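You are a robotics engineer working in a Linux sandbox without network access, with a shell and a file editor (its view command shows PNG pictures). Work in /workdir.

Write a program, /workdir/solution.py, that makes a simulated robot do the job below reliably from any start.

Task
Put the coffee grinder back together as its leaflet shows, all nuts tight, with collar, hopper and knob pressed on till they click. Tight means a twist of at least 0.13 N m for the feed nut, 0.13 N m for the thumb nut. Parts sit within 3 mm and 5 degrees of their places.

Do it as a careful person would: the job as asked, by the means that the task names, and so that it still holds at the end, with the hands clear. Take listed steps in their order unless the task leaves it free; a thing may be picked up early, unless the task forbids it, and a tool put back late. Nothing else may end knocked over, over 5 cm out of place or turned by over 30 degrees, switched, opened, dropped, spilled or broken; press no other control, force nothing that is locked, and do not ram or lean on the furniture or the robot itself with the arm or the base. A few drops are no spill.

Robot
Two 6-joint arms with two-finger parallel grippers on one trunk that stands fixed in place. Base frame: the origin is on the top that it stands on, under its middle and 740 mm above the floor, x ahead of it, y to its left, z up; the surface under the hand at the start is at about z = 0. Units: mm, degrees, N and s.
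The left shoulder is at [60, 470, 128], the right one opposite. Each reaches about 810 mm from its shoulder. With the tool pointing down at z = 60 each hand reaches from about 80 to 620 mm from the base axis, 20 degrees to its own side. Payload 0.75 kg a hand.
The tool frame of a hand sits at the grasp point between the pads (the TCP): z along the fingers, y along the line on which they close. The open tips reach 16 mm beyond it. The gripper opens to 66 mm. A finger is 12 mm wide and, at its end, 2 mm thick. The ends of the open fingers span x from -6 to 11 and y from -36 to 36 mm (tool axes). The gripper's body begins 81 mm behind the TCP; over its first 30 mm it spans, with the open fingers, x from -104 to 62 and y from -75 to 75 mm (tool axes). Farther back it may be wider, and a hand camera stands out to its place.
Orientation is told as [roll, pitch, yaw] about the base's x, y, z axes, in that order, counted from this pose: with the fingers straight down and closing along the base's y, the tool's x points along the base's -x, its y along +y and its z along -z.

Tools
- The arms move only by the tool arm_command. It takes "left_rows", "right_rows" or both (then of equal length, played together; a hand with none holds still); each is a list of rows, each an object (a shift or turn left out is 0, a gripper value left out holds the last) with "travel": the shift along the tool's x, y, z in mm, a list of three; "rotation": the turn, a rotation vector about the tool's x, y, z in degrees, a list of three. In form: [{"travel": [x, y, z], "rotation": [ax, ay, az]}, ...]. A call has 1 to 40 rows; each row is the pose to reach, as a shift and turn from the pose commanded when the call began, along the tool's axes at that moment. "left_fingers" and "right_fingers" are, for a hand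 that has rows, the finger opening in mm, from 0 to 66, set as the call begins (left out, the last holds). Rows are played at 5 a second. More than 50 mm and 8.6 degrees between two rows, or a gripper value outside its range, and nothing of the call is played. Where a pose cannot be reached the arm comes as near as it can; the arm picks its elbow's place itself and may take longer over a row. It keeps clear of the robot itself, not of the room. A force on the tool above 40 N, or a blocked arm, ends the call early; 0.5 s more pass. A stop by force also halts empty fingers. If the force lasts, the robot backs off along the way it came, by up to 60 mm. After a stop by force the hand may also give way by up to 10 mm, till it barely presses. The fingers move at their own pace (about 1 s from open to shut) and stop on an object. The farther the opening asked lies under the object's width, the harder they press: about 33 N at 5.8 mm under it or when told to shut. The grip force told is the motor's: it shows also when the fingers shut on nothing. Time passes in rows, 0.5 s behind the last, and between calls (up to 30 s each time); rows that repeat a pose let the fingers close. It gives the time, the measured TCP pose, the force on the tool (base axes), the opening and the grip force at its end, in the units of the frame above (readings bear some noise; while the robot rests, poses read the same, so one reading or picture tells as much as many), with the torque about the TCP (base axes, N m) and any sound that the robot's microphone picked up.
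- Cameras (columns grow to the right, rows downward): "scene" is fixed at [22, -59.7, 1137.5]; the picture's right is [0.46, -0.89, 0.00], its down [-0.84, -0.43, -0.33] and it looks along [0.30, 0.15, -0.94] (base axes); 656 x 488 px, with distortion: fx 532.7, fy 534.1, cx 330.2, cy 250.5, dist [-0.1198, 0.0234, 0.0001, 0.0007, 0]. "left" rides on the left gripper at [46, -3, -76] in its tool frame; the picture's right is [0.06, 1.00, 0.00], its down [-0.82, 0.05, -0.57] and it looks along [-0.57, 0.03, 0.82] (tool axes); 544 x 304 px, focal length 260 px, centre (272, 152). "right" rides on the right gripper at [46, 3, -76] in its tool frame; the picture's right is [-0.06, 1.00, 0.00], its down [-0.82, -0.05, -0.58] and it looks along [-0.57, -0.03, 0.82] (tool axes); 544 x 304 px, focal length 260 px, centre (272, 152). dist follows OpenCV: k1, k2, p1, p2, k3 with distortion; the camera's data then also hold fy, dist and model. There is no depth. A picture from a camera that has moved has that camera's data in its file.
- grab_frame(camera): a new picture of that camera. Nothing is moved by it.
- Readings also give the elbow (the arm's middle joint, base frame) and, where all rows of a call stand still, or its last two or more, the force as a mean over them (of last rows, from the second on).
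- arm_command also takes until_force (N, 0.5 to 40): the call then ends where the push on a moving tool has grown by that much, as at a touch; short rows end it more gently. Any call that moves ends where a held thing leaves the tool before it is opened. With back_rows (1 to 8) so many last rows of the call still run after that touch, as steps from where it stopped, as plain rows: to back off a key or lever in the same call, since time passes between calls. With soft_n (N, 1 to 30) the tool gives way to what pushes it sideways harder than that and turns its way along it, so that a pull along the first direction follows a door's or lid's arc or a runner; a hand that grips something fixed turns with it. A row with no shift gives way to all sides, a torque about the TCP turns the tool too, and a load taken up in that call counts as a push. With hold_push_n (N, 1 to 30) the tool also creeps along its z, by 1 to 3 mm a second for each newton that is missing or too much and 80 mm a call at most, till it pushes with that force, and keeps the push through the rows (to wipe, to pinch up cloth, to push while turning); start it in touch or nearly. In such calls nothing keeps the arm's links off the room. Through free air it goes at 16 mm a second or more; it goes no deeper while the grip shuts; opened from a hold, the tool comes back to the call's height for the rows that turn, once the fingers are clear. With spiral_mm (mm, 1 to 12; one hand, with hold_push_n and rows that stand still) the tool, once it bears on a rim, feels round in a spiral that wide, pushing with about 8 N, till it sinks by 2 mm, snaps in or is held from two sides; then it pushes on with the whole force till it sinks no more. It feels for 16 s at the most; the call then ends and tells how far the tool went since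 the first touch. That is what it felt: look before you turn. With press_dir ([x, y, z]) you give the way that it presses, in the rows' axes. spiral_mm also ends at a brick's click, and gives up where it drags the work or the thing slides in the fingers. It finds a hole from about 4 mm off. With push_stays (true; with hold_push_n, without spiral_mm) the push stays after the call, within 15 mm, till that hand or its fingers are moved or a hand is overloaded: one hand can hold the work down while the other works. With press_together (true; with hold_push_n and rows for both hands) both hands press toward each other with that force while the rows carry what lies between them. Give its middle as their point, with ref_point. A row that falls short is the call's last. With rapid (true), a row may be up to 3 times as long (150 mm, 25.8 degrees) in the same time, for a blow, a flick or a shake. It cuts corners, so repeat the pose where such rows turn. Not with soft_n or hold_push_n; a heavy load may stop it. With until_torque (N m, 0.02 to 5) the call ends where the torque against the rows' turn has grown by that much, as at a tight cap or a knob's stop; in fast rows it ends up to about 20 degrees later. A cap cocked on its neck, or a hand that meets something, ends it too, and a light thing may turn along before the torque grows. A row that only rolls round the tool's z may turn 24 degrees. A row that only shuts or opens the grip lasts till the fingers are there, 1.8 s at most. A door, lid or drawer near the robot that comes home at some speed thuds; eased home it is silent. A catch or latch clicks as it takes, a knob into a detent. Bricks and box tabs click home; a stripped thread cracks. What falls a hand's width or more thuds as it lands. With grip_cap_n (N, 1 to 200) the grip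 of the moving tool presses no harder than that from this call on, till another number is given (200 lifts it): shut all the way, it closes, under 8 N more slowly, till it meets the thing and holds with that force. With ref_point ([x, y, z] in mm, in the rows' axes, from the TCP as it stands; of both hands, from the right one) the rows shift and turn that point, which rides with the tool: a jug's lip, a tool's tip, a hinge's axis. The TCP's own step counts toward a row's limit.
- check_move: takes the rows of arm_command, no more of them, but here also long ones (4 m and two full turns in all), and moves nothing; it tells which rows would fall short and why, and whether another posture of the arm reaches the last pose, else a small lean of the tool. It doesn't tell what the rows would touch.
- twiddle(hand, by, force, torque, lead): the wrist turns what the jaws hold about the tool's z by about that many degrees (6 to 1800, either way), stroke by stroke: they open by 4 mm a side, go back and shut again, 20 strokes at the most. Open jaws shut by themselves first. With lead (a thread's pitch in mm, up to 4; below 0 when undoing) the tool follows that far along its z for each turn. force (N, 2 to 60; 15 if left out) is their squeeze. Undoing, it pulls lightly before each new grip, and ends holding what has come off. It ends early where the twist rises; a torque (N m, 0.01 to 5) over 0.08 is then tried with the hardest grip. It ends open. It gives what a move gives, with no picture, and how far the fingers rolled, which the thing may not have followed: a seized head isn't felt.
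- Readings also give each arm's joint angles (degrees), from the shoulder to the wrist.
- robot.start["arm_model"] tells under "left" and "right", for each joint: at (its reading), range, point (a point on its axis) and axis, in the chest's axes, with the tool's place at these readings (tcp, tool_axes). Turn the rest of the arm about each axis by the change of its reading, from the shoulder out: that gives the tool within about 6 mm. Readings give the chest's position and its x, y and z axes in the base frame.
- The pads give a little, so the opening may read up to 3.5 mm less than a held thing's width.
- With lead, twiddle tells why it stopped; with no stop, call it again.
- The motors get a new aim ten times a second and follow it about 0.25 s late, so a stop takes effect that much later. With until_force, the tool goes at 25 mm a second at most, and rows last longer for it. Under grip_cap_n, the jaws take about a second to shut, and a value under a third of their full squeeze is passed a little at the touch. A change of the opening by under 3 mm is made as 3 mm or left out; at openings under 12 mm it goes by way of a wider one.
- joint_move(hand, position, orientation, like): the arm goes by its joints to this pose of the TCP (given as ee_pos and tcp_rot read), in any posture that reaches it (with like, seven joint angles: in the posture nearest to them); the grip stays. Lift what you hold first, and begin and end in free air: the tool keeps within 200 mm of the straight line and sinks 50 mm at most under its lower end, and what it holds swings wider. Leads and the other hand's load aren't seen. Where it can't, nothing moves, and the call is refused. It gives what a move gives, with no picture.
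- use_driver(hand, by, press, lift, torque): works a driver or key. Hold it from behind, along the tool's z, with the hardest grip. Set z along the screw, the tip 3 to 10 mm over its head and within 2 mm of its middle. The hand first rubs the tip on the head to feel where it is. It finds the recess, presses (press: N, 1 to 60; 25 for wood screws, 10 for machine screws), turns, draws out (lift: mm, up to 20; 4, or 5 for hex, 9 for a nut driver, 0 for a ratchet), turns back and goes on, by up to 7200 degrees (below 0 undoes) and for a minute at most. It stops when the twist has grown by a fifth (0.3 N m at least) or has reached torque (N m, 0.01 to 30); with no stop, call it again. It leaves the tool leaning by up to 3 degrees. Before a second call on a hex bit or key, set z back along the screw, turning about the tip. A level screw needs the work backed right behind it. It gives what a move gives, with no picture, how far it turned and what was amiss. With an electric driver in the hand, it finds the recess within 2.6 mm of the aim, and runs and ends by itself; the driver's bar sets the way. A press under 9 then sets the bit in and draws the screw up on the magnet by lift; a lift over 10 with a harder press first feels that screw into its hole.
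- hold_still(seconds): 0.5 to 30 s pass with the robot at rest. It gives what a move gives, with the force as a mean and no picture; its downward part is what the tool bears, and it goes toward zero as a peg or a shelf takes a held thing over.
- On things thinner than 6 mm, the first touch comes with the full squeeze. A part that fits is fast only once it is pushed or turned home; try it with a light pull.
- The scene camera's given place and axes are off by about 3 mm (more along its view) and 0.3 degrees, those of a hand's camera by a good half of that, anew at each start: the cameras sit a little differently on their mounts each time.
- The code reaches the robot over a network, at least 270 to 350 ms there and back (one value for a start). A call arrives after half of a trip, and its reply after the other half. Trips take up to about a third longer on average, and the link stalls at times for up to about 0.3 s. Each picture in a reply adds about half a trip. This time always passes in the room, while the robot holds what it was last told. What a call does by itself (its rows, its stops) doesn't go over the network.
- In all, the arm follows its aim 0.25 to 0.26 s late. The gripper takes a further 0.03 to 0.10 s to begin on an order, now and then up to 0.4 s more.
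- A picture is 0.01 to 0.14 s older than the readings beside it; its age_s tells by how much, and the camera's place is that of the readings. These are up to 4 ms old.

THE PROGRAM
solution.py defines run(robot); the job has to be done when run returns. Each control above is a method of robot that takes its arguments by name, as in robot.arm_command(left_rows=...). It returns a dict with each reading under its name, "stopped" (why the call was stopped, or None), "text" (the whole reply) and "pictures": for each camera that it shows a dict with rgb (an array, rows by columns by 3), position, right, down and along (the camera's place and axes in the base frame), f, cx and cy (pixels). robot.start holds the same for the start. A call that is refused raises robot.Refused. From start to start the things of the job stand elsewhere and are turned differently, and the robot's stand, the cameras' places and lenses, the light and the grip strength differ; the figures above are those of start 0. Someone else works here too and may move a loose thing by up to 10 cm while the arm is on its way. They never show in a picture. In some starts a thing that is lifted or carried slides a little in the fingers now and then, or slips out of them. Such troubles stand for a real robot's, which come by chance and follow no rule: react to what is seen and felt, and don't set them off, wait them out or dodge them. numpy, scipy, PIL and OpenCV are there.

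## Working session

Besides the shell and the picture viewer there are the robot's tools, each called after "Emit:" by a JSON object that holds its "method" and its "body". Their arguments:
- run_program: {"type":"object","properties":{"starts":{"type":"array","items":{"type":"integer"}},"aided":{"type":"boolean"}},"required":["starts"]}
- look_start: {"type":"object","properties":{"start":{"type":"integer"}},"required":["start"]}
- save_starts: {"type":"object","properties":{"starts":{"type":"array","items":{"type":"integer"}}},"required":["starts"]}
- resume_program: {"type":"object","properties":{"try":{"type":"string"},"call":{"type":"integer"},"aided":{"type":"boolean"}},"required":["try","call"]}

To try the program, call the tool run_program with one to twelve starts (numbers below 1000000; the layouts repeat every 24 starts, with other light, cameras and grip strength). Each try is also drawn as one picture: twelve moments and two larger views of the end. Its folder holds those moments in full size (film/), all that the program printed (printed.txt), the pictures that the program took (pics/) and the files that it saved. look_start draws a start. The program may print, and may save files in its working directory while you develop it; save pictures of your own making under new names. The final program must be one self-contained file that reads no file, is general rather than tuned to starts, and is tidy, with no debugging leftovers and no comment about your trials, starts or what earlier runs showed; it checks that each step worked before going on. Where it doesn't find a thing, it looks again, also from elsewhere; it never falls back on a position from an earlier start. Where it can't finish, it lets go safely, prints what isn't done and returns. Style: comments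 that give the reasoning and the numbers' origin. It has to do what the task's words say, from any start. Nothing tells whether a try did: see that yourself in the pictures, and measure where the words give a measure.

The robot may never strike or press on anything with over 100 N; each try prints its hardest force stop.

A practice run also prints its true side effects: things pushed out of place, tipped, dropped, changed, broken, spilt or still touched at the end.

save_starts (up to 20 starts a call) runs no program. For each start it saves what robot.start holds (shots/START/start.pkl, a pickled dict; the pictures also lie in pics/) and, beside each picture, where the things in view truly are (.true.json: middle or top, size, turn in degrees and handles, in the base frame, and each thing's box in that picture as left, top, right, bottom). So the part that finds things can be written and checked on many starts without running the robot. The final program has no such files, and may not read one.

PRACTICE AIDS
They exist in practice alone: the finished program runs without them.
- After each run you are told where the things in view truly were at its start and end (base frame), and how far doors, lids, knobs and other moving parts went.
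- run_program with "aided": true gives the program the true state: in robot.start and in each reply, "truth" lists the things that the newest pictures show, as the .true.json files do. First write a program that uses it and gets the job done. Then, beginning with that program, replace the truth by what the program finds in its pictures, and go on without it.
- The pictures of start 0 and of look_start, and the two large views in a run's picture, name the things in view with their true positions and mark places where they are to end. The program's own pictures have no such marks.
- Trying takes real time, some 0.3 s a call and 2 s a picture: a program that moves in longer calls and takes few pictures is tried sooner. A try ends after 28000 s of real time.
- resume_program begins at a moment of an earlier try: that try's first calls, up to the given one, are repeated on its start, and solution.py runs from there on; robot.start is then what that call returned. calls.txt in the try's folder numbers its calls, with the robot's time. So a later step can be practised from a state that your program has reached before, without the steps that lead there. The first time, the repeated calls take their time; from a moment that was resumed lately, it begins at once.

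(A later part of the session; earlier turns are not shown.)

Emit:
{"method": "run_program", "body": {"starts": [0,5,7,8,12,18], "aided": true}}

```text
start 0: the program crashed; ended at 603 s after 273 calls; force stops 3, the hardest at 40 N; side effects: gr collar is still touched; picture: runs/032_start0/film.png
truly, at the start (base frame, mm): grinder motor base middle [315.0, 67.0, 88.0], turned 91.0 degrees; thrust washer middle [423.0, 463.0, 4.0], turned 69.0 degrees; burr carrier middle [177.0, 326.0, 6.0], turned 45.0 degrees; lower burr middle [132.0, 170.0, 4.0], turned 175.0 degrees; die spring middle [276.0, 280.0, 8.0], turned 89.0 degrees; die spring middle [409.0, 538.0, 8.0], turned -146.0 degrees; die spring middle [256.0, 418.0, 8.0], turned -59.0 degrees; upper burr holder middle [382.0, 274.0, 17.0], turned -129.0 degrees; bean guard middle [135.0, 15.0, 11.0], turned 105.0 degrees; hopper lid middle [318.0, -289.0, 15.0], turned -136.0 degrees; grounds spout middle [443.0, 114.0, 21.0], turned -70.0 degrees; cleaning brush middle [406.0, -103.0, 34.0], turned -165.0 degrees; dosing cup middle [465.0, -178.0, 28.0], turned 102.0 degrees; feed nut middle [237.0, 204.0, 13.0], turned -142.0 degrees; thumb nut middle [591.0, -40.0, 10.0], turned 97.0 degrees; thumb nut middle [511.0, 128.0, 10.0], turned -69.0 degrees
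truly, at the end (base frame, mm): grinder motor base middle [315.0, 67.0, 88.0], turned 91.0 degrees; thrust washer middle [423.0, 463.0, 4.0], turned 69.0 degrees; burr carrier middle [177.0, 326.0, 6.0], turned 45.0 degrees; lower burr middle [132.0, 170.0, 4.0], turned 175.0 degrees; die spring middle [303.0, 31.0, 151.0], turned 69.0 degrees; die spring middle [239.0, 67.0, 151.0], turned 140.0 degrees; die spring middle [301.0, 103.0, 151.0], turned -97.0 degrees; upper burr holder middle [346.0, 257.0, 17.0], turned 1.0 degrees; bean guard middle [135.0, 15.0, 11.0], turned 105.0 degrees; hopper lid middle [318.0, -289.0, 15.0], turned -136.0 degrees; grounds spout middle [443.0, 114.0, 21.0], turned -70.0 degrees; cleaning brush middle [406.0, -103.0, 34.0], turned -165.0 degrees; dosing cup middle [465.0, -178.0, 28.0], turned 102.0 degrees; feed nut middle [237.0, 204.0, 13.0], turned -142.0 degrees; thumb nut middle [591.0, -40.0, 10.0], turned 97.0 degrees; thumb nut middle [511.0, 128.0, 10.0], turned -69.0 degrees
File "/workdir/dev/dbg.py", line 56, in some
    try: job.persist(job.put_in,kind,seat)
         ~~~~~~~~~~~^^^^^^^^^^^^^^^^^^^^^^
  File "/workdir/dev/prog.py", line 2008, in persist
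    self.free_hands()
    ~~~~~~~~~~~~~~~^^
  File "/workdir/dev/prog.py", line 1794, in free_hands
    self.set_down(arm, goal)
    ~~~~~~~~~~~~~^^^^^^^^^^^
  File "/workdir/dev/prog.py", line 1742, in set_down
    arm.settle(shifted(tool, 6 * UP), GRIP, 2.0, 3.0, 1.5, 2)
    ~~~~~~~~~~^^^^^^^^^^^^^^^^^^^^^^^^^^^^^^^^^^^^^^^^^^^^^^^
  File "/workdir/dev/prog.py", line 692, in settle
    self.check(self.command(self.rows_through(path, 0 * path, [first] * 2 + [lag] * 3)))
    ~~~~~~~~~~^^^^^^^^^^^^^^^^^^^^^^^^^^^^^^^^^^^^^^^^^^^^^^^^^^^^^^^^^^^^^^^^^^^^^^^^^^
  File "/workdir/dev/prog.py", line 604, in check
    raise Stopped(reply["stopped"])
prog.Stopped: stopped in row 5 (left hand): the force on the tool passed its limit at 40 N (the readings are from after the stop); the commanded pose is now the measured one

During handling of the above exception, another exception occurred:

Traceback (most recent call last):
  File "solution.py", line 4, in run
    some(setup(robot),(SPRING,HOLDER,COLLAR,HOPPER,GUARD,LID,BRUSH,KNOB,SPOUT,CUP))
    ~~~~^^^^^^^^^^^^^^^^^^^^^^^^^^^^^^^^^^^^^^^^^^^^^^^^^^^^^^^^^^^^^^^^^^^^^^^^^^^
  File "/workdir/dev/dbg.py", line 57, in some
    except Failed as e: note('FAILED',e,show=True);job.free_hands()
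                                                   ~~~~~~~~~~~~~~^^
  File "/workdir/dev/prog.py", line 1794, in free_hands
    self.set_down(arm, goal)
    ~~~~~~~~~~~~~^^^^^^^^^^^
  File "/workdir/dev/prog.py", line 1742, in set_down
    arm.settle(shifted(tool, 6 * UP), GRIP, 2.0, 3.0, 1.5, 2)
    ~~~~~~~~~~^^^^^^^^^^^^^^^^^^^^^^^^^^^^^^^^^^^^^^^^^^^^^^^
  File "/workdir/dev/prog.py", line 692, in settle
    self.check(self.command(self.rows_through(path, 0 * path, [first] * 2 + [lag] * 3)))
    ~~~~~~~~~~^^^^^^^^^^^^^^^^^^^^^^^^^^^^^^^^^^^^^^^^^^^^^^^^^^^^^^^^^^^^^^^^^^^^^^^^^^
  File "/workdir/dev/prog.py", line 604, in check
    raise Stopped(reply["stopped"])
prog.Stopped: stopped in row 5 (left hand): the force on the tool passed its limit at 40 N (the readings are from after the stop); the commanded pose is now the measured one

start 5: the program crashed; ended at 846 s after 403 calls; force stops 4, the hardest at 42 N; side effects: none; picture: runs/032_start5/film.png
truly, at the start (base frame, mm): grinder motor base middle [340.0, 116.0, 88.0], turned 18.0 degrees; thrust washer middle [314.0, 375.0, 4.0], turned -159.0 degrees; burr carrier middle [395.0, 370.0, 6.0], turned 51.0 degrees; lower burr middle [89.0, 171.0, 4.0], turned 99.0 degrees; die spring middle [463.0, 476.0, 8.0], turned 57.0 degrees; upper burr holder middle [543.0, 83.0, 17.0], turned -51.0 degrees; bean guard middle [582.0, -66.0, 11.0], turned -122.0 degrees; hopper lid middle [502.0, -264.0, 15.0], turned -121.0 degrees; grounds spout middle [211.0, -29.0, 21.0], turned 160.0 degrees; cleaning brush middle [472.0, 348.0, 34.0], turned 39.0 degrees; dosing cup middle [381.0, -291.0, 28.0], turned 94.0 degrees; feed nut middle [111.0, 232.0, 13.0], turned -128.0 degrees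; thumb nut middle [127.0, -79.0, 10.0], turned -65.0 degrees; thumb nut middle [451.0, -47.0, 10.0], turned -39.0 degrees; thumb nut middle [208.0, -92.0, 10.0], turned 130.0 degrees; grind collar middle [160.0, 91.0, 7.0], turned -150.0 degrees
truly, at the end (base frame, mm): grinder motor base middle [330.0, 123.0, 88.0], turned 14.0 degrees; burr carrier middle [395.0, 370.0, 6.0], turned 51.0 degrees; lower burr middle [89.0, 171.0, 4.0], turned 99.0 degrees; upper burr holder middle [174.0, 76.0, 17.0], turned -68.0 degrees; bean guard middle [330.0, 179.0, 150.0], turned -18.0 degrees; hopper lid middle [241.0, 0.0, 15.0], turned 123.0 degrees; grounds spout middle [211.0, -30.0, 21.0], turned 161.0 degrees; cleaning brush middle [289.0, 47.0, 48.0], turned 3.0 degrees; dosing cup middle [381.0, -291.0, 28.0], turned 94.0 degrees; feed nut middle [111.0, 232.0, 13.0], turned -128.0 degrees; thumb nut middle [127.0, -79.0, 10.0], turned -65.0 degrees; thumb nut middle [451.0, -47.0, 10.0], turned -39.0 degrees; thumb nut middle [208.0, -92.0, 10.0], turned 130.0 degrees; grind collar middle [167.0, 73.0, 25.0], turned -88.0 degrees; bean hopper middle [167.0, 73.0, 57.0], turned 106.0 degrees; speed knob middle [401.0, 75.0, 24.0], turned -129.0 degrees
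elf.set_down(arm, goal)
    ~~~~~~~~~~~~~^^^^^^^^^^^
  File "/workdir/dev/prog.py", line 1738, in set_down
    arm.travel(shifted(goal @ inv(arm.hold), 25 * UP), self.solids())
    ~~~~~~~~~~^^^^^^^^^^^^^^^^^^^^^^^^^^^^^^^^^^^^^^^^^^^^^^^^^^^^^^^
  File "/workdir/dev/prog.py", line 651, in travel
    self.follow(self.route(goal, solids, max(self.width, fingers or 0)), fingers)
    ~~~~~~~~~~~^^^^^^^^^^^^^^^^^^^^^^^^^^^^^^^^^^^^^^^^^^^^^^^^^^^^^^^^^^^^^^^^^^
  File "/workdir/dev/prog.py", line 630, in follow
    self.check(self.command(self.rows_through(stops[part], strains[part]), fingers, **options))
    ~~~~~~~~~~^^^^^^^^^^^^^^^^^^^^^^^^^^^^^^^^^^^^^^^^^^^^^^^^^^^^^^^^^^^^^^^^^^^^^^^^^^^^^^^^^
  File "/workdir/dev/prog.py", line 604, in check
    raise Stopped(reply["stopped"])
prog.Stopped: stopped in row 5 (left hand): the force on the tool passed its limit at 40 N (the readings are from after the stop); the commanded pose is now the measured one

During handling of the above exception, another exception occurred:

Traceback (most recent call last):
  File "solution.py", line 4, in run
    some(setup(robot),(SPRING,HOLDER,COLLAR,HOPPER,GUARD,LID,BRUSH,KNOB,SPOUT,CUP))
    ~~~~^^^^^^^^^^^^^^^^^^^^^^^^^^^^^^^^^^^^^^^^^^^^^^^^^^^^^^^^^^^^^^^^^^^^^^^^^^^
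  File "/workdir/dev/dbg.py", line 57, in some
    except Failed as e: note('FAILED',e,show=True);job.free_hands()
                                                   ~~~~~~~~~~~~~~^^
  File "/workdir/dev/prog.py", line 1786, in free_hands
    arm.line(shifted(arm.tool, 35 * UP), pace=0.4)
    ~~~~~~~~^^^^^^^^^^^^^^^^^^^^^^^^^^^^^^^^^^^^^^
  File "/workdir/dev/prog.py", line 661, in line
    self.follow(np.unwrap([self.q] + path, axis=0), fingers, pace, strain, **options)
    ~~~~~~~~~~~^^^^^^^^^^^^^^^^^^^^^^^^^^^^^^^^^^^^^^^^^^^^^^^^^^^^^^^^^^^^^^^^^^^^^^
  File "/workdir/dev/prog.py", line 630, in follow
    self.check(self.command(self.rows_through(stops[part], strains[part]), fingers, **options))
    ~~~~~~~~~~^^^^^^^^^^^^^^^^^^^^^^^^^^^^^^^^^^^^^^^^^^^^^^^^^^^^^^^^^^^^^^^^^^^^^^^^^^^^^^^^^
  File "/workdir/dev/prog.py", line 604, in check
    raise Stopped(reply["stopped"])
prog.Stopped: stopped in row 5 (left hand): the held thing left the tool; the commanded pose is now the measured one

start 7: the program ran to its end; ended at 1163 s after 563 calls; force stops 0; side effects: none; picture: runs/032_start7/film.png
truly, at the start (base frame, mm): grinder motor base middle [361.0, 97.0, 88.0], turned 85.0 degrees; thrust washer middle [215.0, 183.0, 4.0], turned -52.0 degrees; burr carrier middle [284.0, 317.0, 6.0], turned -161.0 degrees; lower burr middle [149.0, 102.0, 4.0], turned -19.0 degrees; die spring middle [290.0, -19.0, 8.0], turned -87.0 degrees; die spring middle [489.0, 495.0, 8.0], turned -82.0 degrees; die spring middle [191.0, 419.0, 8.0], turned 29.0 degrees; upper burr holder middle [409.0, 321.0, 17.0], turned -31.0 degrees; bean guard middle [90.0, -120.0, 11.0], turned -58.0 degrees; hopper lid middle [355.0, -100.0, 15.0], turned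 22.0 degrees; grounds spout middle [326.0, 515.0, 21.0], turned -158.0 degrees; cleaning brush middle [580.0, -247.0, 34.0], turned -37.0 degrees; dosing cup middle [270.0, -201.0, 28.0], turned 18.0 degrees; feed nut middle [295.0, 392.0, 13.0], turned 143.0 degrees; thumb nut middle [252.0, -58.0, 10.0], turned -85.0 degrees; thumb nut middle [386.0, -27.0, 10.0], turned 138.0 degrees
truly, at the end (base frame, mm): grinder motor base middle [356.0, 105.0, 88.0], turned 90.0 degrees; thrust washer middle [215.0, 183.0, 4.0], turned -52.0 degrees; burr carrier middle [284.0, 317.0, 6.0], turned -161.0 degrees; lower burr middle [149.0, 102.0, 4.0], turned -19.0 degrees; upper burr holder middle [327.0, 112.0, 164.0], turned -31.0 degrees; hopper lid middle [322.0, 105.0, 242.0], turned 10.0 degrees; grounds spout middle [400.0, 104.0, 116.0], turned -169.0 degrees; dosing cup middle [100.0, 214.0, 28.0], turned -93.0 degrees; feed nut middle [295.0, 392.0, 13.0], turned 143.0 degrees; thumb nut middle [252.0, -58.0, 10.0], turned -85.0 degrees; thumb nut middle [386.0, -27.0, 10.0], turned 138.0 degrees; thumb nut middle [433.0, -199.0, 10.0], turned -17.0 degrees; grind collar middle [323.0, 105.0, 172.0], turned 144.0 degrees; bean hopper middle [323.0, 105.0, 203.0], turned -180.0 degrees; speed knob middle [435.0, 156.0, 29.0], turned -36.0 degrees; glass carafe middle [245.0, -460.0, 30.0], turned -90.0 degrees
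148 MISHAP the fingers did not close on the upper burr holder
264 NO CLICK
310 NO CLICK
507 NO CLICK
551 FAILED the left arm finds no free way

start 8: the program ran to its end; ended at 1852 s after 889 calls; force stops 0; side effects: none; picture: runs/032_start8/film.png
truly, at the start (base frame, mm): grinder motor base middle [350.0, 143.0, 88.0], turned 103.0 degrees; thrust washer middle [356.0, 544.0, 4.0], turned 64.0 degrees; burr carrier middle [427.0, 298.0, 6.0], turned -132.0 degrees; lower burr middle [233.0, 512.0, 4.0], turned -45.0 degrees; upper burr holder middle [398.0, 422.0, 17.0], turned -74.0 degrees; bean guard middle [368.0, -40.0, 11.0], turned 68.0 degrees; hopper lid middle [269.0, -103.0, 15.0], turned -83.0 degrees; grounds spout middle [458.0, 584.0, 21.0], turned -158.0 degrees; cleaning brush middle [492.0, 130.0, 34.0], turned 34.0 degrees; dosing cup middle [117.0, -2.0, 28.0], turned 16.0 degrees; feed nut middle [192.0, 343.0, 13.0], turned -99.0 degrees; thumb nut middle [278.0, -22.0, 10.0], turned -147.0 degrees; thumb nut middle [582.0, 206.0, 10.0], turned -172.0 degrees; thumb nut middle [168.0, -170.0, 10.0], turned 64.0 degrees; grind collar middle [87.0, 220.0, 7.0], turned -103.0 degrees; bean hopper middle [496.0, -77.0, 30.0], turned 11.0 degrees
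truly, at the end (base frame, mm): grinder motor base middle [350.0, 143.0, 88.0], turned 103.0 degrees; thrust washer middle [356.0, 544.0, 4.0], turned 64.0 degrees; burr carrier middle [427.0, 298.0, 6.0], turned -132.0 degrees; lower burr middle [233.0, 512.0, 4.0], turned -45.0 degrees; die spring middle [123.0, 185.0, 8.0], turned 59.0 degrees; die spring middle [275.0, 127.0, 151.0], turned 168.0 degrees; upper burr holder middle [322.0, 129.0, 160.0], turned -137.0 degrees; bean guard middle [326.0, 123.0, 187.0], turned 55.0 degrees; hopper lid middle [289.0, 265.0, 15.0], turned -127.0 degrees; grounds spout middle [392.0, 153.0, 116.0], turned 125.0 degrees; cleaning brush middle [425.0, 102.0, 48.0], turned -24.0 degrees; dosing cup middle [172.0, 62.0, 28.0], turned -90.0 degrees; feed nut middle [192.0, 343.0, 13.0], turned -99.0 degrees; thumb nut middle [278.0, -22.0, 10.0], turned -147.0 degrees; thumb nut middle [582.0, 206.0, 10.0], turned -172.0 degrees; thumb nut middle [168.0, -170.0, 10.0], turned 64.0 degrees
66 MISHAP the die spring is not where it was
186 MISHAP no die spring is to be seen
258 MISHAP no die spring is to be seen
331 MISHAP no die spring is to be seen
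404 MISHAP no die spring is to be seen
477 MISHAP no die spring is to be seen
477 FAILED no die spring is to be seen
524 NO CLICK
538 MISHAP the grinder is not where it was
645 NO CLICK
662 MISHAP the grinder is not where it was
839 NO CLICK
878 FAILED the left arm finds no free way

start 12: the program crashed; ended at 406 s after 191 calls; force stops 3, the hardest at 48 N; side effects: gr collar is still touched; picture: runs/032_start12/film.png
truly, at the start (base frame, mm): grinder motor base middle [372.0, 203.0, 88.0], turned -91.0 degrees; thrust washer middle [158.0, 149.0, 4.0], turned -165.0 degrees; burr carrier middle [88.0, 276.0, 6.0], turned -2.0 degrees; lower burr middle [269.0, 353.0, 4.0], turned 7.0 degrees; die spring middle [390.0, 319.0, 8.0], turned 19.0 degrees; upper burr holder middle [433.0, 463.0, 17.0], turned -42.0 degrees; bean guard middle [306.0, -131.0, 11.0], turned -174.0 degrees; hopper lid middle [506.0, -73.0, 15.0], turned 87.0 degrees; grounds spout middle [128.0, 199.0, 21.0], turned 122.0 degrees; cleaning brush middle [533.0, 100.0, 34.0], turned -114.0 degrees; dosing cup middle [92.0, 36.0, 28.0], turned -173.0 degrees; feed nut middle [387.0, 613.0, 13.0], turned -111.0 degrees; thumb nut middle [214.0, 120.0, 10.0], turned 39.0 degrees; thumb nut middle [377.0, -78.0, 10.0], turned 58.0 degrees; thumb nut middle [224.0, 185.0, 10.0], turned -81.0 degrees; grind collar middle [344.0, 4.0, 7.0], turned -15.0 degrees
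truly, at the end (base frame, mm): grinder motor base middle [372.0, 203.0, 88.0], turned -91.0 degrees; thrust washer middle [158.0, 149.0, 4.0], turned -165.0 degrees; burr carrier middle [88.0, 276.0, 6.0], turned -2.0 degrees; lower burr middle [269.0, 353.0, 4.0], turned 7.0 degrees; upper burr holder middle [401.0, 384.0, 17.0], turned -75.0 degrees; bean guard middle [306.0, -131.0, 11.0], turned -174.0 degrees; hopper lid middle [506.0, -73.0, 15.0], turned 87.0 degrees; grounds spout middle [128.0, 199.0, 21.0], turned 122.0 degrees; cleaning brush middle [533.0, 100.0, 34.0], turned -114.0 degrees; dosing cup middle [92.0, 36.0, 28.0], turned -173.0 degrees; feed nut middle [387.0, 613.0, 13.0], turned -111.0 degrees; thumb nut middle [214.0, 120.0, 10.0], turned 39.0 degrees; thumb nut middle [377.0, -78.0, 10.0], turned 58.0 degrees; thumb nut middle [224.0, 185.0, 10.0], turned -81.0 degrees; grind collar middle [393.0, 382.0, 25.0], turned 20.0 degrees; bean hopper middle [619.0, 120.0, 30.0], turned -24.0 degrees
File "/workdir/dev/dbg.py", line 56, in some
    try: job.persist(job.put_in,kind,seat)
         ~~~~~~~~~~~^^^^^^^^^^^^^^^^^^^^^^
  File "/workdir/dev/prog.py", line 2008, in persist
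    self.free_hands()
    ~~~~~~~~~~~~~~~^^
  File "/workdir/dev/prog.py", line 1794, in free_hands
    self.set_down(arm, goal)
    ~~~~~~~~~~~~~^^^^^^^^^^^
  File "/workdir/dev/prog.py", line 1742, in set_down
    arm.settle(shifted(tool, 6 * UP), GRIP, 2.0, 3.0, 1.5, 2)
    ~~~~~~~~~~^^^^^^^^^^^^^^^^^^^^^^^^^^^^^^^^^^^^^^^^^^^^^^^
  File "/workdir/dev/prog.py", line 692, in settle
    self.check(self.command(self.rows_through(path, 0 * path, [first] * 2 + [lag] * 3)))
    ~~~~~~~~~~^^^^^^^^^^^^^^^^^^^^^^^^^^^^^^^^^^^^^^^^^^^^^^^^^^^^^^^^^^^^^^^^^^^^^^^^^^
  File "/workdir/dev/prog.py", line 604, in check
    raise Stopped(reply["stopped"])
prog.Stopped: stopped in row 5 (left hand): the force on the tool passed its limit at 43 N (the readings are from after the stop); the commanded pose is now the measured one

During handling of the above exception, another exception occurred:

Traceback (most recent call last):
  File "solution.py", line 4, in run
    some(setup(robot),(SPRING,HOLDER,COLLAR,HOPPER,GUARD,LID,BRUSH,KNOB,SPOUT,CUP))
    ~~~~^^^^^^^^^^^^^^^^^^^^^^^^^^^^^^^^^^^^^^^^^^^^^^^^^^^^^^^^^^^^^^^^^^^^^^^^^^^
  File "/workdir/dev/dbg.py", line 57, in some
    except Failed as e: note('FAILED',e,show=True);job.free_hands()
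                                                   ~~~~~~~~~~~~~~^^
  File "/workdir/dev/prog.py", line 1794, in free_hands
    self.set_down(arm, goal)
    ~~~~~~~~~~~~~^^^^^^^^^^^
  File "/workdir/dev/prog.py", line 1742, in set_down
    arm.settle(shifted(tool, 6 * UP), GRIP, 2.0, 3.0, 1.5, 2)
    ~~~~~~~~~~^^^^^^^^^^^^^^^^^^^^^^^^^^^^^^^^^^^^^^^^^^^^^^^
  File "/workdir/dev/prog.py", line 692, in settle
    self.check(self.command(self.rows_through(path, 0 * path, [first] * 2 + [lag] * 3)))
    ~~~~~~~~~~^^^^^^^^^^^^^^^^^^^^^^^^^^^^^^^^^^^^^^^^^^^^^^^^^^^^^^^^^^^^^^^^^^^^^^^^^^
  File "/workdir/dev/prog.py", line 604, in check
    raise Stopped(reply["stopped"])
prog.Stopped: stopped in row 5 (left hand): the force on the tool passed its limit at 48 N (the readings are from after the stop); the commanded pose is now the measured one

start 18: the program crashed; ended at 719 s after 363 calls; force stops 3, the hardest at 40 N; side effects: gr hopper is still touched; picture: runs/032_start18/film.png
truly, at the start (base frame, mm): grinder motor base middle [377.0, 127.0, 88.0], turned -2.0 degrees; thrust washer middle [257.0, 91.0, 4.0], turned 23.0 degrees; burr carrier middle [277.0, 515.0, 6.0], turned 37.0 degrees; lower burr middle [236.0, 347.0, 4.0], turned -16.0 degrees; die spring middle [399.0, 469.0, 8.0], turned -86.0 degrees; upper burr holder middle [385.0, 363.0, 17.0], turned -141.0 degrees; bean guard middle [522.0, 7.0, 11.0], turned 65.0 degrees; hopper lid middle [396.0, -244.0, 15.0], turned 12.0 degrees; grounds spout middle [166.0, 246.0, 21.0], turned -41.0 degrees; cleaning brush middle [566.0, 107.0, 34.0], turned 79.0 degrees; dosing cup middle [100.0, -79.0, 28.0], turned -38.0 degrees; feed nut middle [484.0, 399.0, 13.0], turned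 111.0 degrees; thumb nut middle [203.0, -17.0, 10.0], turned 171.0 degrees; thumb nut middle [459.0, -117.0, 10.0], turned 166.0 degrees; thumb nut middle [257.0, -246.0, 10.0], turned 6.0 degrees; grind collar middle [168.0, 126.0, 7.0], turned 9.0 degrees
truly, at the end (base frame, mm): grinder motor base middle [377.0, 127.0, 88.0], turned -2.0 degrees; thrust washer middle [257.0, 91.0, 4.0], turned 23.0 degrees; burr carrier middle [277.0, 515.0, 6.0], turned 37.0 degrees; lower burr middle [236.0, 347.0, 4.0], turned -16.0 degrees; upper burr holder middle [147.0, 113.0, 17.0], turned -157.0 degrees; bean guard middle [522.0, 7.0, 11.0], turned 65.0 degrees; hopper lid middle [396.0, -244.0, 15.0], turned 12.0 degrees; grounds spout middle [166.0, 246.0, 21.0], turned -41.0 degrees; cleaning brush middle [566.0, 107.0, 34.0], turned 79.0 degrees; dosing cup middle [100.0, -79.0, 28.0], turned -38.0 degrees; feed nut middle [484.0, 399.0, 13.0], turned 111.0 degrees; thumb nut middle [203.0, -17.0, 10.0], turned 171.0 degrees; thumb nut middle [459.0, -117.0, 10.0], turned 166.0 degrees; thumb nut middle [257.0, -246.0, 10.0], turned 6.0 degrees; grind collar middle [144.0, 121.0, 25.0], turned -2.0 degrees; bean hopper middle [144.0, 121.0, 57.0], turned 60.0 degrees
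~~~~~~~^^^^^^^^^^^^^^^^^^^^^^
  File "/workdir/dev/prog.py", line 2008, in persist
    self.free_hands()
    ~~~~~~~~~~~~~~~^^
  File "/workdir/dev/prog.py", line 1794, in free_hands
    self.set_down(arm, goal)
    ~~~~~~~~~~~~~^^^^^^^^^^^
  File "/workdir/dev/prog.py", line 1742, in set_down
    arm.settle(shifted(tool, 6 * UP), GRIP, 2.0, 3.0, 1.5, 2)
    ~~~~~~~~~~^^^^^^^^^^^^^^^^^^^^^^^^^^^^^^^^^^^^^^^^^^^^^^^
  File "/workdir/dev/prog.py", line 692, in settle
    self.check(self.command(self.rows_through(path, 0 * path, [first] * 2 + [lag] * 3)))
    ~~~~~~~~~~^^^^^^^^^^^^^^^^^^^^^^^^^^^^^^^^^^^^^^^^^^^^^^^^^^^^^^^^^^^^^^^^^^^^^^^^^^
  File "/workdir/dev/prog.py", line 604, in check
    raise Stopped(reply["stopped"])
prog.Stopped: stopped in row 5 (left hand): the force on the tool passed its limit at 40 N (the readings are from after the stop); the commanded pose is now the measured one

During handling of the above exception, another exception occurred:

Traceback (most recent call last):
  File "solution.py", line 4, in run
    some(setup(robot),(SPRING,HOLDER,COLLAR,HOPPER,GUARD,LID,BRUSH,KNOB,SPOUT,CUP))
    ~~~~^^^^^^^^^^^^^^^^^^^^^^^^^^^^^^^^^^^^^^^^^^^^^^^^^^^^^^^^^^^^^^^^^^^^^^^^^^^
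  File "/workdir/dev/dbg.py", line 57, in some
    except Failed as e: note('FAILED',e,show=True);job.free_hands()
                                                   ~~~~~~~~~~~~~~^^
  File "/workdir/dev/prog.py", line 1794, in free_hands
    self.set_down(arm, goal)
    ~~~~~~~~~~~~~^^^^^^^^^^^
  File "/workdir/dev/prog.py", line 1743, in set_down
    self.lower(arm, tool, beyond=2.5)
    ~~~~~~~~~~^^^^^^^^^^^^^^^^^^^^^^^
  File "/workdir/dev/prog.py", line 1701, in lower
    arm.sink(min(6 if left > entry - 2 else 11, left + beyond))
    ~~~~~~~~^^^^^^^^^^^^^^^^^^^^^^^^^^^^^^^^^^^^^^^^^^^^^^^^^^^
  File "/workdir/dev/prog.py", line 698, in sink
    self.check(self.command(self.rows_through(path, 0 * path, [lag] * 4)))
    ~~~~~~~~~~^^^^^^^^^^^^^^^^^^^^^^^^^^^^^^^^^^^^^^^^^^^^^^^^^^^^^^^^^^^^
  File "/workdir/dev/prog.py", line 604, in check
    raise Stopped(reply["stopped"])
prog.Stopped: stopped in row 3 (left hand): the force on the tool passed its limit at 40 N (the readings are from after the stop); the commanded pose is now the measured one
```

```bash
cd /workdir && for s in 0 12 18; do echo "== $s"; grep -vE " (locate|grinder|hold) " runs/032_start$s/log.txt | awk '/holder/{f=1} f' | cut -c1-170 | tail -42; done
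```

```text
== 0
140 fetch upper burr holder 19.87 330 0 9.97 0.00
142 MISHAP the upper burr holder is not where it was
214 gone upper burr holder 0.01
214 found upper burr holder [441.0 336.0 17.0] 0.00
214 MARK again
214 fetch upper burr holder 19.80 330 0 9.90 0.00
223 shut 35.00 35.80 [-0.1 -0.1 0.1]
225 MARK fetched
234 over [-0.7 -0.5 21.3] [-0.1 0.2 -0.2]
235 lower [-0.8 -0.2 14.0] [6.1 -10.1 4.0]
236 lower [-0.7 0.0 4.8] [6.6 -11.3 2.3]
237 lower [-0.8 0.3 -0.5] [6.0 -11.0 13.7]
238 lower [-0.8 0.3 -0.4] [6.2 -11.0 12.1]
238 rests upper burr holder -0.42 
238 MARK touch
243 inspect upper burr holder 0.57 0.65 0.76 [-0.7 0.5 -0.2] 0.26 [0.1 0.1 0.2 0.3 0.3 0.1] TRUE [7.9 -8.1 0.4] tilt 0
243 MARK seated
243 fetch grind collar 10.73 285 24 7.58 20.00
248 shut 51.20 53.40 [-2.0 1.1 0.4]
250 MARK fetched
254 over [-0.1 0.1 19.8] [-0.2 -0.3 -0.1]
255 lower [-0.2 -0.2 16.9] [3.0 -3.6 4.0]
256 lower [-0.3 0.1 13.3] [3.8 -3.7 4.4]
257 lower [-0.7 0.7 5.6] [1.9 -2.4 5.4]
258 lower [-0.3 -0.7 1.0] [0.6 -1.6 15.3]
259 lower [0.0 -1.0 0.8] [0.4 -0.7 17.8]
259 rests grind collar 0.81 
259 MARK touch
260 press 12 [-0.4 0.6 -1.0] [-0.1 0.3 -0.5] [3.0 -5.8 21.1] 
261 press 17 [-0.6 1.3 -1.2] [0.3 0.5 -0.1] [4.4 -4.8 15.8] 
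262 MISHAP stopped in row 4 (left hand): the force on the tool passed its limit at 40 N (the readings are from after the stop); the commanded pose is now the measured one
268 FAILED stopped in row 5 (left hand): the force on the tool passed its limit at 40 N (the readings are from after the stop); the commanded pose is now the measured one
== 12
130 fetch upper burr holder 19.85 0 0 9.92 -120.00
138 shut 34.30 35.80 [-1.0 0.7 1.4]
140 MARK fetched
146 over [0.3 0.0 20.9] [-0.2 -0.4 0.2]
147 lower [-0.1 0.3 14.7] [6.7 -5.3 3.4]
148 lower [0.1 0.3 8.0] [9.2 -6.5 3.8]
149 lower [0.1 0.4 -1.1] [10.2 -7.2 10.0]
150 lower [0.1 0.5 -1.1] [10.1 -7.7 12.5]
150 rests upper burr holder -1.05 
150 MARK touch
155 inspect upper burr holder 0.55 0.67 0.54 [0.4 -0.3 -1.0] 0.59 [0.1 0.1 0.3 0.3 0.3 0.2] TRUE [8.7 3.0 1.0] tilt 0
155 MARK seated
155 fetch grind collar 14.61 300 0 9.95 -160.00
162 shut 51.00 53.40 [0.4 0.2 1.2]
164 MARK fetched
171 over [-0.1 0.2 17.6] [0.2 -0.1 0.2]
172 lower [0.4 -0.2 12.9] [5.9 -3.0 2.6]
173 lower [-0.1 -0.0 3.4] [5.6 -4.4 5.3]
174 lower [0.3 -0.0 1.3] [8.3 -7.1 13.7]
175 lower [0.5 -0.0 1.3] [6.9 -5.5 13.3]
175 rests grind collar 1.29 
175 MARK touch
176 press 12 [-0.5 0.4 0.0] [-0.1 -0.1 -0.0] [0.8 -0.4 11.4] 
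177 press 17 [-0.6 0.2 -0.8] [0.1 0.2 0.0] [1.8 -0.5 20.1] 
178 press 22 [-0.5 0.3 -0.9] [0.0 0.2 -0.0] [1.0 -0.1 26.4] 
179 press 26 [-0.5 0.3 -0.9] [0.0 0.2 -0.0] [3.9 -2.9 31.1] 
180 press 30 [-0.5 0.3 -1.0] [0.0 0.2 -0.0] [5.2 -4.2 37.2] 
181 MISHAP stopped in row 3 (left hand): the force on the tool passed its limit at 40 N (the readings are from after the stop); the commanded pose is now the measured one
186 FAILED stopped in row 5 (left hand): the force on the tool passed its limit at 43 N (the readings are from after the stop); the commanded pose is now the measured one
== 18
288 lower [0.4 -0.4 -0.5] [6.7 -8.0 11.7]
289 lower [0.4 -0.3 -0.5] [4.2 -4.6 7.8]
289 rests upper burr holder -0.52 
289 MARK touch
294 inspect upper burr holder 0.46 0.58 0.60 [-0.6 -0.4 -0.4] 0.19 [0.1 0.1 0.3 0.3 0.3 0.1] TRUE [9.5 -5.0 0.4] tilt 0
294 MARK seated
294 fetch grind collar 14.66 285 0 9.98 120.00
300 shut 52.40 53.40 [1.2 -0.0 1.7]
302 MARK fetched
307 over [-0.4 -0.0 21.0] [0.1 -0.1 0.1]
308 lower [-0.4 0.3 14.3] [5.0 -6.5 4.2]
309 lower [-0.2 0.1 8.2] [5.5 -6.9 3.6]
310 lower [0.1 -0.2 1.1] [9.1 -9.2 11.8]
311 lower [0.5 -0.4 1.1] [6.9 -6.5 12.8]
311 rests grind collar 1.08 
311 MARK touch
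312 press 12 [-0.6 0.6 -0.2] [-0.3 -0.2 -0.0] [3.3 -4.1 13.6] 
313 press 17 [-0.7 0.7 -0.2] [-0.2 0.1 0.1] [-3.3 2.2 13.3] 
314 press 22 [-0.4 0.6 -1.6] [-0.1 0.2 0.2] [-2.6 2.9 16.9] 
315 press 26 [-0.9 1.0 -4.2] [0.3 0.5 0.2] [4.7 -4.5 24.6] 
316 press 30 [-1.2 1.2 -4.1] [-0.5 -0.4 0.2] [13.5 -14.3 28.9] 
317 press 34 [-1.2 1.3 -4.2] [-0.5 -0.4 0.1] [1.5 -0.4 28.2] 
317 NO CLICK
322 inspect grind collar 0.63 0.84 0.98 [-0.4 -0.1 1.2] 0.69 [0.1 0.1 0.3 0.7 0.7 1.0] TRUE [3.3 -0.2 -1.7] tilt 0
322 MARK seated
322 fetch hopper 18.37 300 12 8.42 100.00
331 shut 58.90 60 [-2.2 0.6 -3.9]
333 MARK fetched
340 over [-0.1 0.5 18.0] [-0.0 -0.0 -0.0]
341 lower [-0.1 0.5 10.2] [10.7 -9.1 4.4]
342 lower [-0.4 0.2 5.2] [4.5 -3.6 4.4]
343 lower [0.0 -0.1 -1.2] [7.6 -5.7 12.8]
344 lower [0.2 -0.4 -1.2] [6.4 -5.1 12.7]
344 rests hopper -1.17 
344 MARK touch
345 press 12 [-0.7 0.8 0.2] [-0.1 -0.1 -0.0] [9.5 -9.0 17.9] 
346 press 17 [-1.6 1.4 -0.7] [0.2 -0.1 -0.1] [3.2 -3.2 17.2] 
347 press 22 [-1.8 1.4 -1.0] [0.2 0.1 -0.1] [6.4 -6.9 23.9] 
348 press 26 [-1.7 1.2 -1.2] [0.2 0.1 -0.1] [8.9 -8.9 32.5] 
349 MISHAP stopped in row 3 (left hand): the force on the tool passed its limit at 40 N (the readings are from after the stop); the commanded pose is now the measured one
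355 FAILED stopped in row 5 (left hand): the force on the tool passed its limit at 40 N (the readings are from after the stop); the commanded pose is now the measured one
362 lower [0.9 -2.2 11.3] [-1.6 10.4 36.6]
```

```bash
cd /workdir && grep -A22 -E "^--- (17[5-8]) " runs/032_start12/replies.txt | cut -c1-260 | head -90; grep -ihE "click|sound|heard|thud|microphone" runs/032_*/replies.txt | sort | uniq -c
```

```text
--- 175 arm_command {'left_rows': 4}
t: 379.1
left_ee_pos: [407.6, 202.7, 186.3]
left_tcp_rot: [-1.6, -1.6, -36.5]
left_wrist_force: [6.9, -5.5, 13.3]
left_torque: [0.36, 0.4, -0.03]
left_gripper_width: 51.0
left_gripper_force: 32.4
left_joint angles: [36.8, 14.7, 0.0, 78.6, 1.6, 85.2, 0.1]
left_elbow: [167.1, 389.9, 402.9]
right_ee_pos: [244.5, -470.5, 313.4]
right_tcp_rot: [0.2, -0.4, 0.1]
right_wrist_force: [0.4, -0.2, 0.0]
right_torque: [-0.01, 0.0, -0.02]
right_gripper_width: 66.0
right_gripper_force: 0.1
right_joint angles: [-0.4, -30.5, 0.0, 101.8, 0.2, 108.4, -0.4]
right_elbow: [-41.0, -469.0, 417.1]
left joints allow a turn about the tool's z of: [170.0, -170.0]
chest position: [0.1, 0.2, 127.9]
chest axes: [[1.0, 0.0, 0.0001], [0.0, 1.0, 0.0001], [-0.0001, -0.0001, 1.0]]
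--- 176 arm_command {'left_rows': 3}
t: 380.5
left_ee_pos: [407.1, 203.1, 186.3]
left_tcp_rot: [-1.6, -1.7, -36.5]
left_wrist_force: [0.8, -0.4, 11.4]
left_torque: [-0.09, -0.09, -0.01]
left_gripper_width: 51.0
left_gripper_force: 33.3
left_joint angles: [36.8, 14.4, 0.0, 79.0, 1.6, 84.9, 0.1]
left_elbow: [166.0, 391.3, 403.8]
right_ee_pos: [244.5, -470.5, 313.4]
right_tcp_rot: [0.2, -0.4, 0.1]
right_wrist_force: [-0.2, 0.2, 0.1]
right_torque: [0.02, 0.03, 0.02]
right_gripper_width: 66.0
right_gripper_force: 0.1
right_joint angles: [-0.4, -30.5, 0.0, 101.8, 0.2, 108.4, -0.4]
right_elbow: [-41.0, -469.0, 417.1]
left joints allow a turn about the tool's z of: [170.0, -170.0]
chest position: [0.1, 0.2, 127.9]
chest axes: [[1.0, 0.0, 0.0001], [0.0, 1.0, 0.0001], [-0.0001, -0.0001, 1.0]]
--- 177 arm_command {'left_rows': 3}
t: 382.0
left_ee_pos: [407.0, 202.9, 185.5]
left_tcp_rot: [-1.6, -1.4, -36.5]
left_wrist_force: [1.8, -0.5, 20.1]
left_torque: [0.07, 0.36, -0.05]
left_gripper_width: 51.0
left_gripper_force: 33.1
left_joint angles: [36.8, 14.6, 0.0, 78.8, 1.6, 85.1, 0.1]
left_elbow: [167.1, 390.2, 402.9]
right_ee_pos: [244.5, -470.5, 313.4]
right_tcp_rot: [0.2, -0.4, 0.1]
right_wrist_force: [-0.7, -0.9, -0.8]
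right_torque: [0.0, 0.03, -0.01]
right_gripper_width: 66.0
right_gripper_force: 0.0
right_joint angles: [-0.4, -30.5, 0.0, 101.8, 0.2, 108.4, -0.4]
right_elbow: [-41.0, -469.0, 417.1]
left joints allow a turn about the tool's z of: [170.0, -170.0]
chest position: [0.1, 0.2, 127.9]
chest axes: [[1.0, 0.0, 0.0002], [0.0, 1.0, 0.0001], [-0.0002, -0.0001, 1.0]]
heard: snap
--- 178 arm_command {'left_rows': 3}
t: 383.4
left_ee_pos: [407.1, 203.0, 185.4]
left_tcp_rot: [-1.7, -1.4, -36.5]
left_wrist_force: [1.0, -0.1, 26.4]
left_torque: [0.26, 0.21, -0.03]
left_gripper_width: 51.0
left_gripper_force: 33.2
left_joint angles: [36.8, 14.6, 0.0, 78.9, 1.7, 85.1, 0.1]
left_elbow: [167.1, 390.2, 402.9]
right_ee_pos: [244.5, -470.5, 313.4]
right_tcp_rot: [0.2, -0.4, 0.1]
right_wrist_force: [-0.1, -0.4, -0.5]
right_torque: [-0.01, 0.03, -0.02]
right_gripper_width: 66.0
right_gripper_force: 0.1
right_joint angles: [-0.4, -30.5, 0.0, 101.8, 0.2, 108.4, -0.4]
right_elbow: [-41.0, -469.0, 417.1]
left joints allow a turn about the tool's z of: [170.0, -170.0]
chest position: [0.1, 0.2, 127.9]
chest axes: [[1.0, 0.0, 0.0003], [0.0, 1.0, 0.0002], [-0.0003, -0.0002, 1.0]]
--- 179 arm_command {'left_rows': 3}
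t: 384.9
     11 heard: snap
      1 heard: thud
```

```bash
cd /workdir && grep -vE " (locate|grinder|hold) " runs/032_start7/log.txt | awk '/fetch grind collar/{f=1} f' | cut -c1-170 | head -150
```

```text
241 fetch grind collar 14.39 285 0 9.81 30.00
249 shut 52.40 53.40 [-0.3 0.2 0.5]
251 MARK fetched
254 over [0.1 0.1 18.4] [0.0 0.3 0.1]
255 lower [0.3 -0.5 13.5] [6.1 -9.7 5.0]
256 lower [0.4 -0.8 7.6] [7.2 -9.1 4.8]
257 lower [0.4 -1.2 1.3] [7.8 -11.1 12.6]
258 lower [0.5 -1.2 1.3] [6.4 -8.8 12.2]
258 rests grind collar 1.32 
258 MARK touch
259 press 12 [-0.2 0.5 -1.0] [-0.1 -0.2 -0.1] [5.6 -8.5 15.1] 
260 press 17 [-0.3 0.6 -1.0] [-0.0 -0.1 -0.1] [-1.4 1.1 15.7] 
261 press 22 [-0.4 0.7 -1.1] [-0.0 -0.1 -0.1] [-2.2 3.5 16.7] 
262 press 26 [-0.5 0.8 -1.4] [-0.0 -0.0 -0.2] [2.3 -3.2 26.0] 
263 press 30 [-1.1 1.2 -3.0] [0.2 0.0 -0.4] [1.5 -3.0 24.7] 
264 press 34 [-1.0 1.6 -5.6] [0.3 0.1 -0.5] [1.9 -3.5 31.9] 
264 NO CLICK
269 inspect grind collar 0.68 0.91 0.73 [-0.2 0.2 0.7] 0.69 [0.1 0.1 0.3 0.7 0.7 1.0] TRUE [5.4 10.9 -8.9] tilt 0
269 MARK seated
269 stage hopper right 14.78 30 12 60 [150.0 -20.0 0.0] 0
275 shut 60.00 60 [-0.3 -0.7 0.6]
281 lower [0.8 0.1 3.4] [0.8 1.5 3.3]
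282 lower [1.4 1.5 0.8] [1.6 2.5 13.1]
283 lower [1.4 1.5 0.8] [-1.3 -3.4 8.6]
286 fetch hopper 19.72 285 0 9.88 80.00
292 shut 60.00 60 [0.4 0.0 -0.3]
294 MARK fetched
300 over [-0.2 -0.6 14.4] [0.1 0.2 0.1]
301 lower [-0.7 -0.3 8.8] [11.9 -18.2 8.1]
302 lower [-1.0 0.7 1.4] [10.7 -15.8 8.4]
303 lower [-1.1 1.0 -0.3] [10.4 -15.0 9.7]
304 lower [-1.3 1.3 -0.1] [9.3 -14.8 8.6]
304 rests hopper -0.05 
304 MARK touch
305 press 12 [-0.3 0.3 -0.0] [-0.2 -0.2 -0.1] [11.2 -17.5 15.5] 
306 press 17 [-0.8 0.7 -1.1] [-0.0 0.0 -0.1] [-3.6 6.2 8.1] 
307 press 22 [-0.1 0.0 -1.8] [-0.1 -0.1 -0.2] [7.3 -9.6 24.2] 
308 press 26 [-0.0 -0.3 -2.2] [-0.1 -0.1 -0.1] [5.6 -6.0 23.5] 
309 press 30 [-0.3 -0.1 -4.1] [0.1 0.1 -0.1] [7.2 -9.8 28.7] 
310 press 34 [-0.8 0.3 -9.7] [0.5 0.3 -0.2] [0.5 0.3 25.4] 
310 NO CLICK
315 inspect hopper 0.70 0.78 1.42 [0.3 -0.2 -1.6] 0.53 [0.1 0.1 0.2 0.2 0.2 1.0] TRUE [4.8 11.4 -39.6] tilt 0
315 MARK seated
315 fetch bean guard 12.46 255 12 8.67 50.00
320 shut 10.50 10.20 [0.1 -1.1 2.0]
322 MARK fetched
330 over [0.1 0.2 34.9] [0.0 0.0 0.1]
331 lower [0.2 0.1 27.5] [9.7 -14.6 7.5]
332 lower [0.0 -0.1 19.8] [9.2 -13.5 6.0]
333 lower [0.5 -0.2 6.6] [6.5 -9.3 6.6]
334 lower [0.4 -0.2 -2.0] [6.9 -10.1 13.2]
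335 lower [0.4 -0.2 -2.0] [7.1 -10.2 12.5]
335 rests bean guard -1.98 
335 MARK touch
340 inspect bean guard 0.71 0.67 1.09 [0.2 0.4 -0.2] 0.15 [0.3 0.4 0.8 0.5 0.5 1.0] TRUE [0.4 4.0 -0.9] tilt 0
340 MARK seated
340 fetch hopper lid 16.85 315 24 6.92 -10.00
349 shut 18.40 20 [2.4 0.4 1.9]
351 MARK fetched
354 over [-0.8 -0.3 12.6] [0.2 -0.5 -0.1]
355 lower [-0.7 -0.3 7.2] [4.3 -6.1 6.5]
356 lower [-0.9 -0.2 1.1] [4.9 -6.4 6.4]
357 lower [-0.5 -0.2 -0.8] [5.9 -9.5 13.1]
358 lower [-0.1 -0.7 -0.9] [6.4 -9.4 12.9]
358 rests hopper lid -0.92 
358 MARK touch
363 inspect hopper lid 0.80 0.86 0.35 [-1.2 -0.4 -0.4] 0.03 [0.1 0.2 0.3 0.3 0.3 1.0] TRUE [-0.0 3.9 -0.3] tilt 0
363 MARK seated
363 stage brush right 16.05 0 12 17.80 [180.0 0.0 0.0] 0
369 shut 16.60 17.80 [0.1 -2.2 1.6]
375 lower [1.5 -1.2 1.4] [-0.1 -0.7 8.4]
376 lower [1.6 -0.9 1.3] [0.1 0.1 12.3]
379 fetch brush -3.79 270 54 0.15 30.00
388 shut 16.50 17.80 [-0.0 0.2 0.1]
390 MARK fetched
400 over [-0.0 0.4 22.5] [0.1 -0.1 -0.2]
401 lower [-0.2 0.0 15.6] [8.4 -6.4 4.7]
402 lower [0.3 -0.2 5.5] [5.8 -3.4 5.0]
403 lower [0.9 -0.2 1.8] [2.3 0.9 8.4]
404 lower [1.6 0.4 1.6] [17.5 -9.6 12.0]
405 lower [2.0 0.8 1.0] [18.4 -7.8 13.5]
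405 rests brush 0.97 
405 MARK touch
410 inspect brush 0.12 0.30 2.14 [-1.4 1.9 3.8] 0.95 [0.6 0.6 0.4 0.8 0.8 1.0] TRUE [6.6 10.4 -2.3] tilt 0
410 MARK seated
410 fetch knob 7.78 120 -12 1.76 -100.00
417 shut 24.80 25.60 [-0.0 -0.3 1.1]
419 MARK fetched
427 over [-0.2 -0.2 14.4] [0.0 -0.0 -0.1]
428 lower [-0.3 -0.1 13.1] [9.0 -5.1 14.7]
429 lower [-0.2 -0.1 13.1] [8.2 -5.7 15.5]
430 lower [-0.2 -0.1 13.1] [6.0 -3.5 14.4]
430 rests knob 13.07 
439 over [0.2 -0.4 15.1] [-0.0 -0.2 0.1]
440 lower [0.8 -0.7 13.4] [7.9 -4.9 13.3]
441 lower [0.8 -0.7 13.4] [0.6 -0.8 12.6]
442 lower [0.8 -0.7 13.4] [0.2 0.2 12.5]
442 rests knob 13.39 
448 over [-0.1 -0.3 16.0] [-0.2 -0.0 0.1]
449 lower [0.6 -0.3 13.4] [8.2 -5.8 13.6]
450 lower [1.4 -0.3 12.3] [7.0 -4.4 13.7]
451 lower [1.6 -0.3 12.1] [1.1 -0.6 11.7]
452 lower [1.6 -0.3 12.1] [0.4 0.3 12.5]
452 rests knob 12.07 
461 over [-0.6 -0.1 14.3] [-0.1 0.2 0.1]
462 lower [-0.1 -0.2 13.7] [6.9 -3.7 12.5]
463 lower [0.0 -0.2 13.7] [-0.9 1.0 8.9]
463 rests knob 13.67 
470 over [-0.2 0.4 14.5] [0.0 0.1 -0.0]
471 lower [0.4 0.4 14.2] [4.4 -1.8 13.4]
472 lower [0.7 0.4 14.0] [5.2 -3.1 14.3]
472 rests knob 14.02 
476 over [-0.1 0.6 16.0] [-0.0 -0.3 0.3]
477 lower [0.5 -0.3 14.8] [5.4 -4.8 11.8]
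478 lower [0.6 -0.3 14.7] [0.7 -0.6 10.7]
479 lower [0.8 -0.3 14.7] [0.4 0.7 10.9]
479 rests knob 14.69 
483 over [-0.1 0.1 16.1] [-0.0 -0.1 0.2]
484 lower [0.3 -0.2 14.0] [1.0 -0.8 8.2]
485 lower [0.7 -0.1 13.7] [4.1 -2.9 13.5]
486 lower [1.4 -0.0 13.4] [5.1 -2.3 13.0]
486 rests knob 13.39 
491 over [-0.0 0.4 15.0] [-0.1 0.1 0.1]
492 lower [0.5 0.3 13.6] [2.2 -1.4 15.1]
493 lower [0.7 0.3 13.4] [0.9 -0.9 14.1]
494 lower [2.4 0.6 12.3] [5.3 -2.8 15.1]
495 lower [3.4 0.2 11.7] [-1.1 1.2 10.5]
496 lower [5.1 -0.2 10.4] [4.8 -3.3 12.9]
497 lower [6.9 -0.7 9.5] [4.8 -3.2 12.4]
498 lower [8.4 -1.4 8.4] [4.7 -3.1 12.3]
499 lower [10.5 -2.0 6.5] [1.0 -1.4 18.3]
500 lower [10.5 -2.0 6.5] [-1.5 2.2 22.7]
501 lower [10.5 -2.0 6.5] [-3.9 2.7 22.7]
501 rests knob 6.51 
501 MARK touch
502 press 12 [-0.1 -0.0 0.0] [0.1 -0.3 -0.1] [4.2 -2.8 17.6] 
503 press 17 [-0.1 -0.0 0.0] [0.1 -0.3 -0.1] [-1.7 2.4 13.2] 
504 press 22 [-0.1 -0.0 0.0] [0.1 -0.3 -0.1] [4.6 -6.3 23.1] 
505 press 26 [-0.1 -0.0 -0.0] [0.0 -0.2 -0.1] [-0.8 0.2 22.1] 
506 press 30 [-0.2 -0.0 -0.1] [0.1 -0.3 -0.2] [5.5 -5.3 29.7] 
507 press 34 [-0.2 -0.0 -0.1] [0.2 -0.3 -0.2] [8.9 -8.3 33.2] 
507 NO CLICK
512 inspect knob 0.06 0.14 1.65 [1.5 -0.5 10.8] 0.35 [0.6 0.3 1.0 1.3 1.4 1.0] TRUE [-66.1 -52.8 53.3] tilt 0
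512 MARK seated
512 fetch spout 12.43 15 -12 8.68 -10.00
517 shut 26.60 28 [-0.1 0.0 1.1]
519 MARK fetched
522 over [-0.2 -0.1 29.3] [0.1 -0.2 0.1]
523 lower [0.3 -1.0 23.8] [19.2 -18.7 8.4]
524 lower [0.5 -1.3 23.9] [17.7 -15.9 11.4]
```

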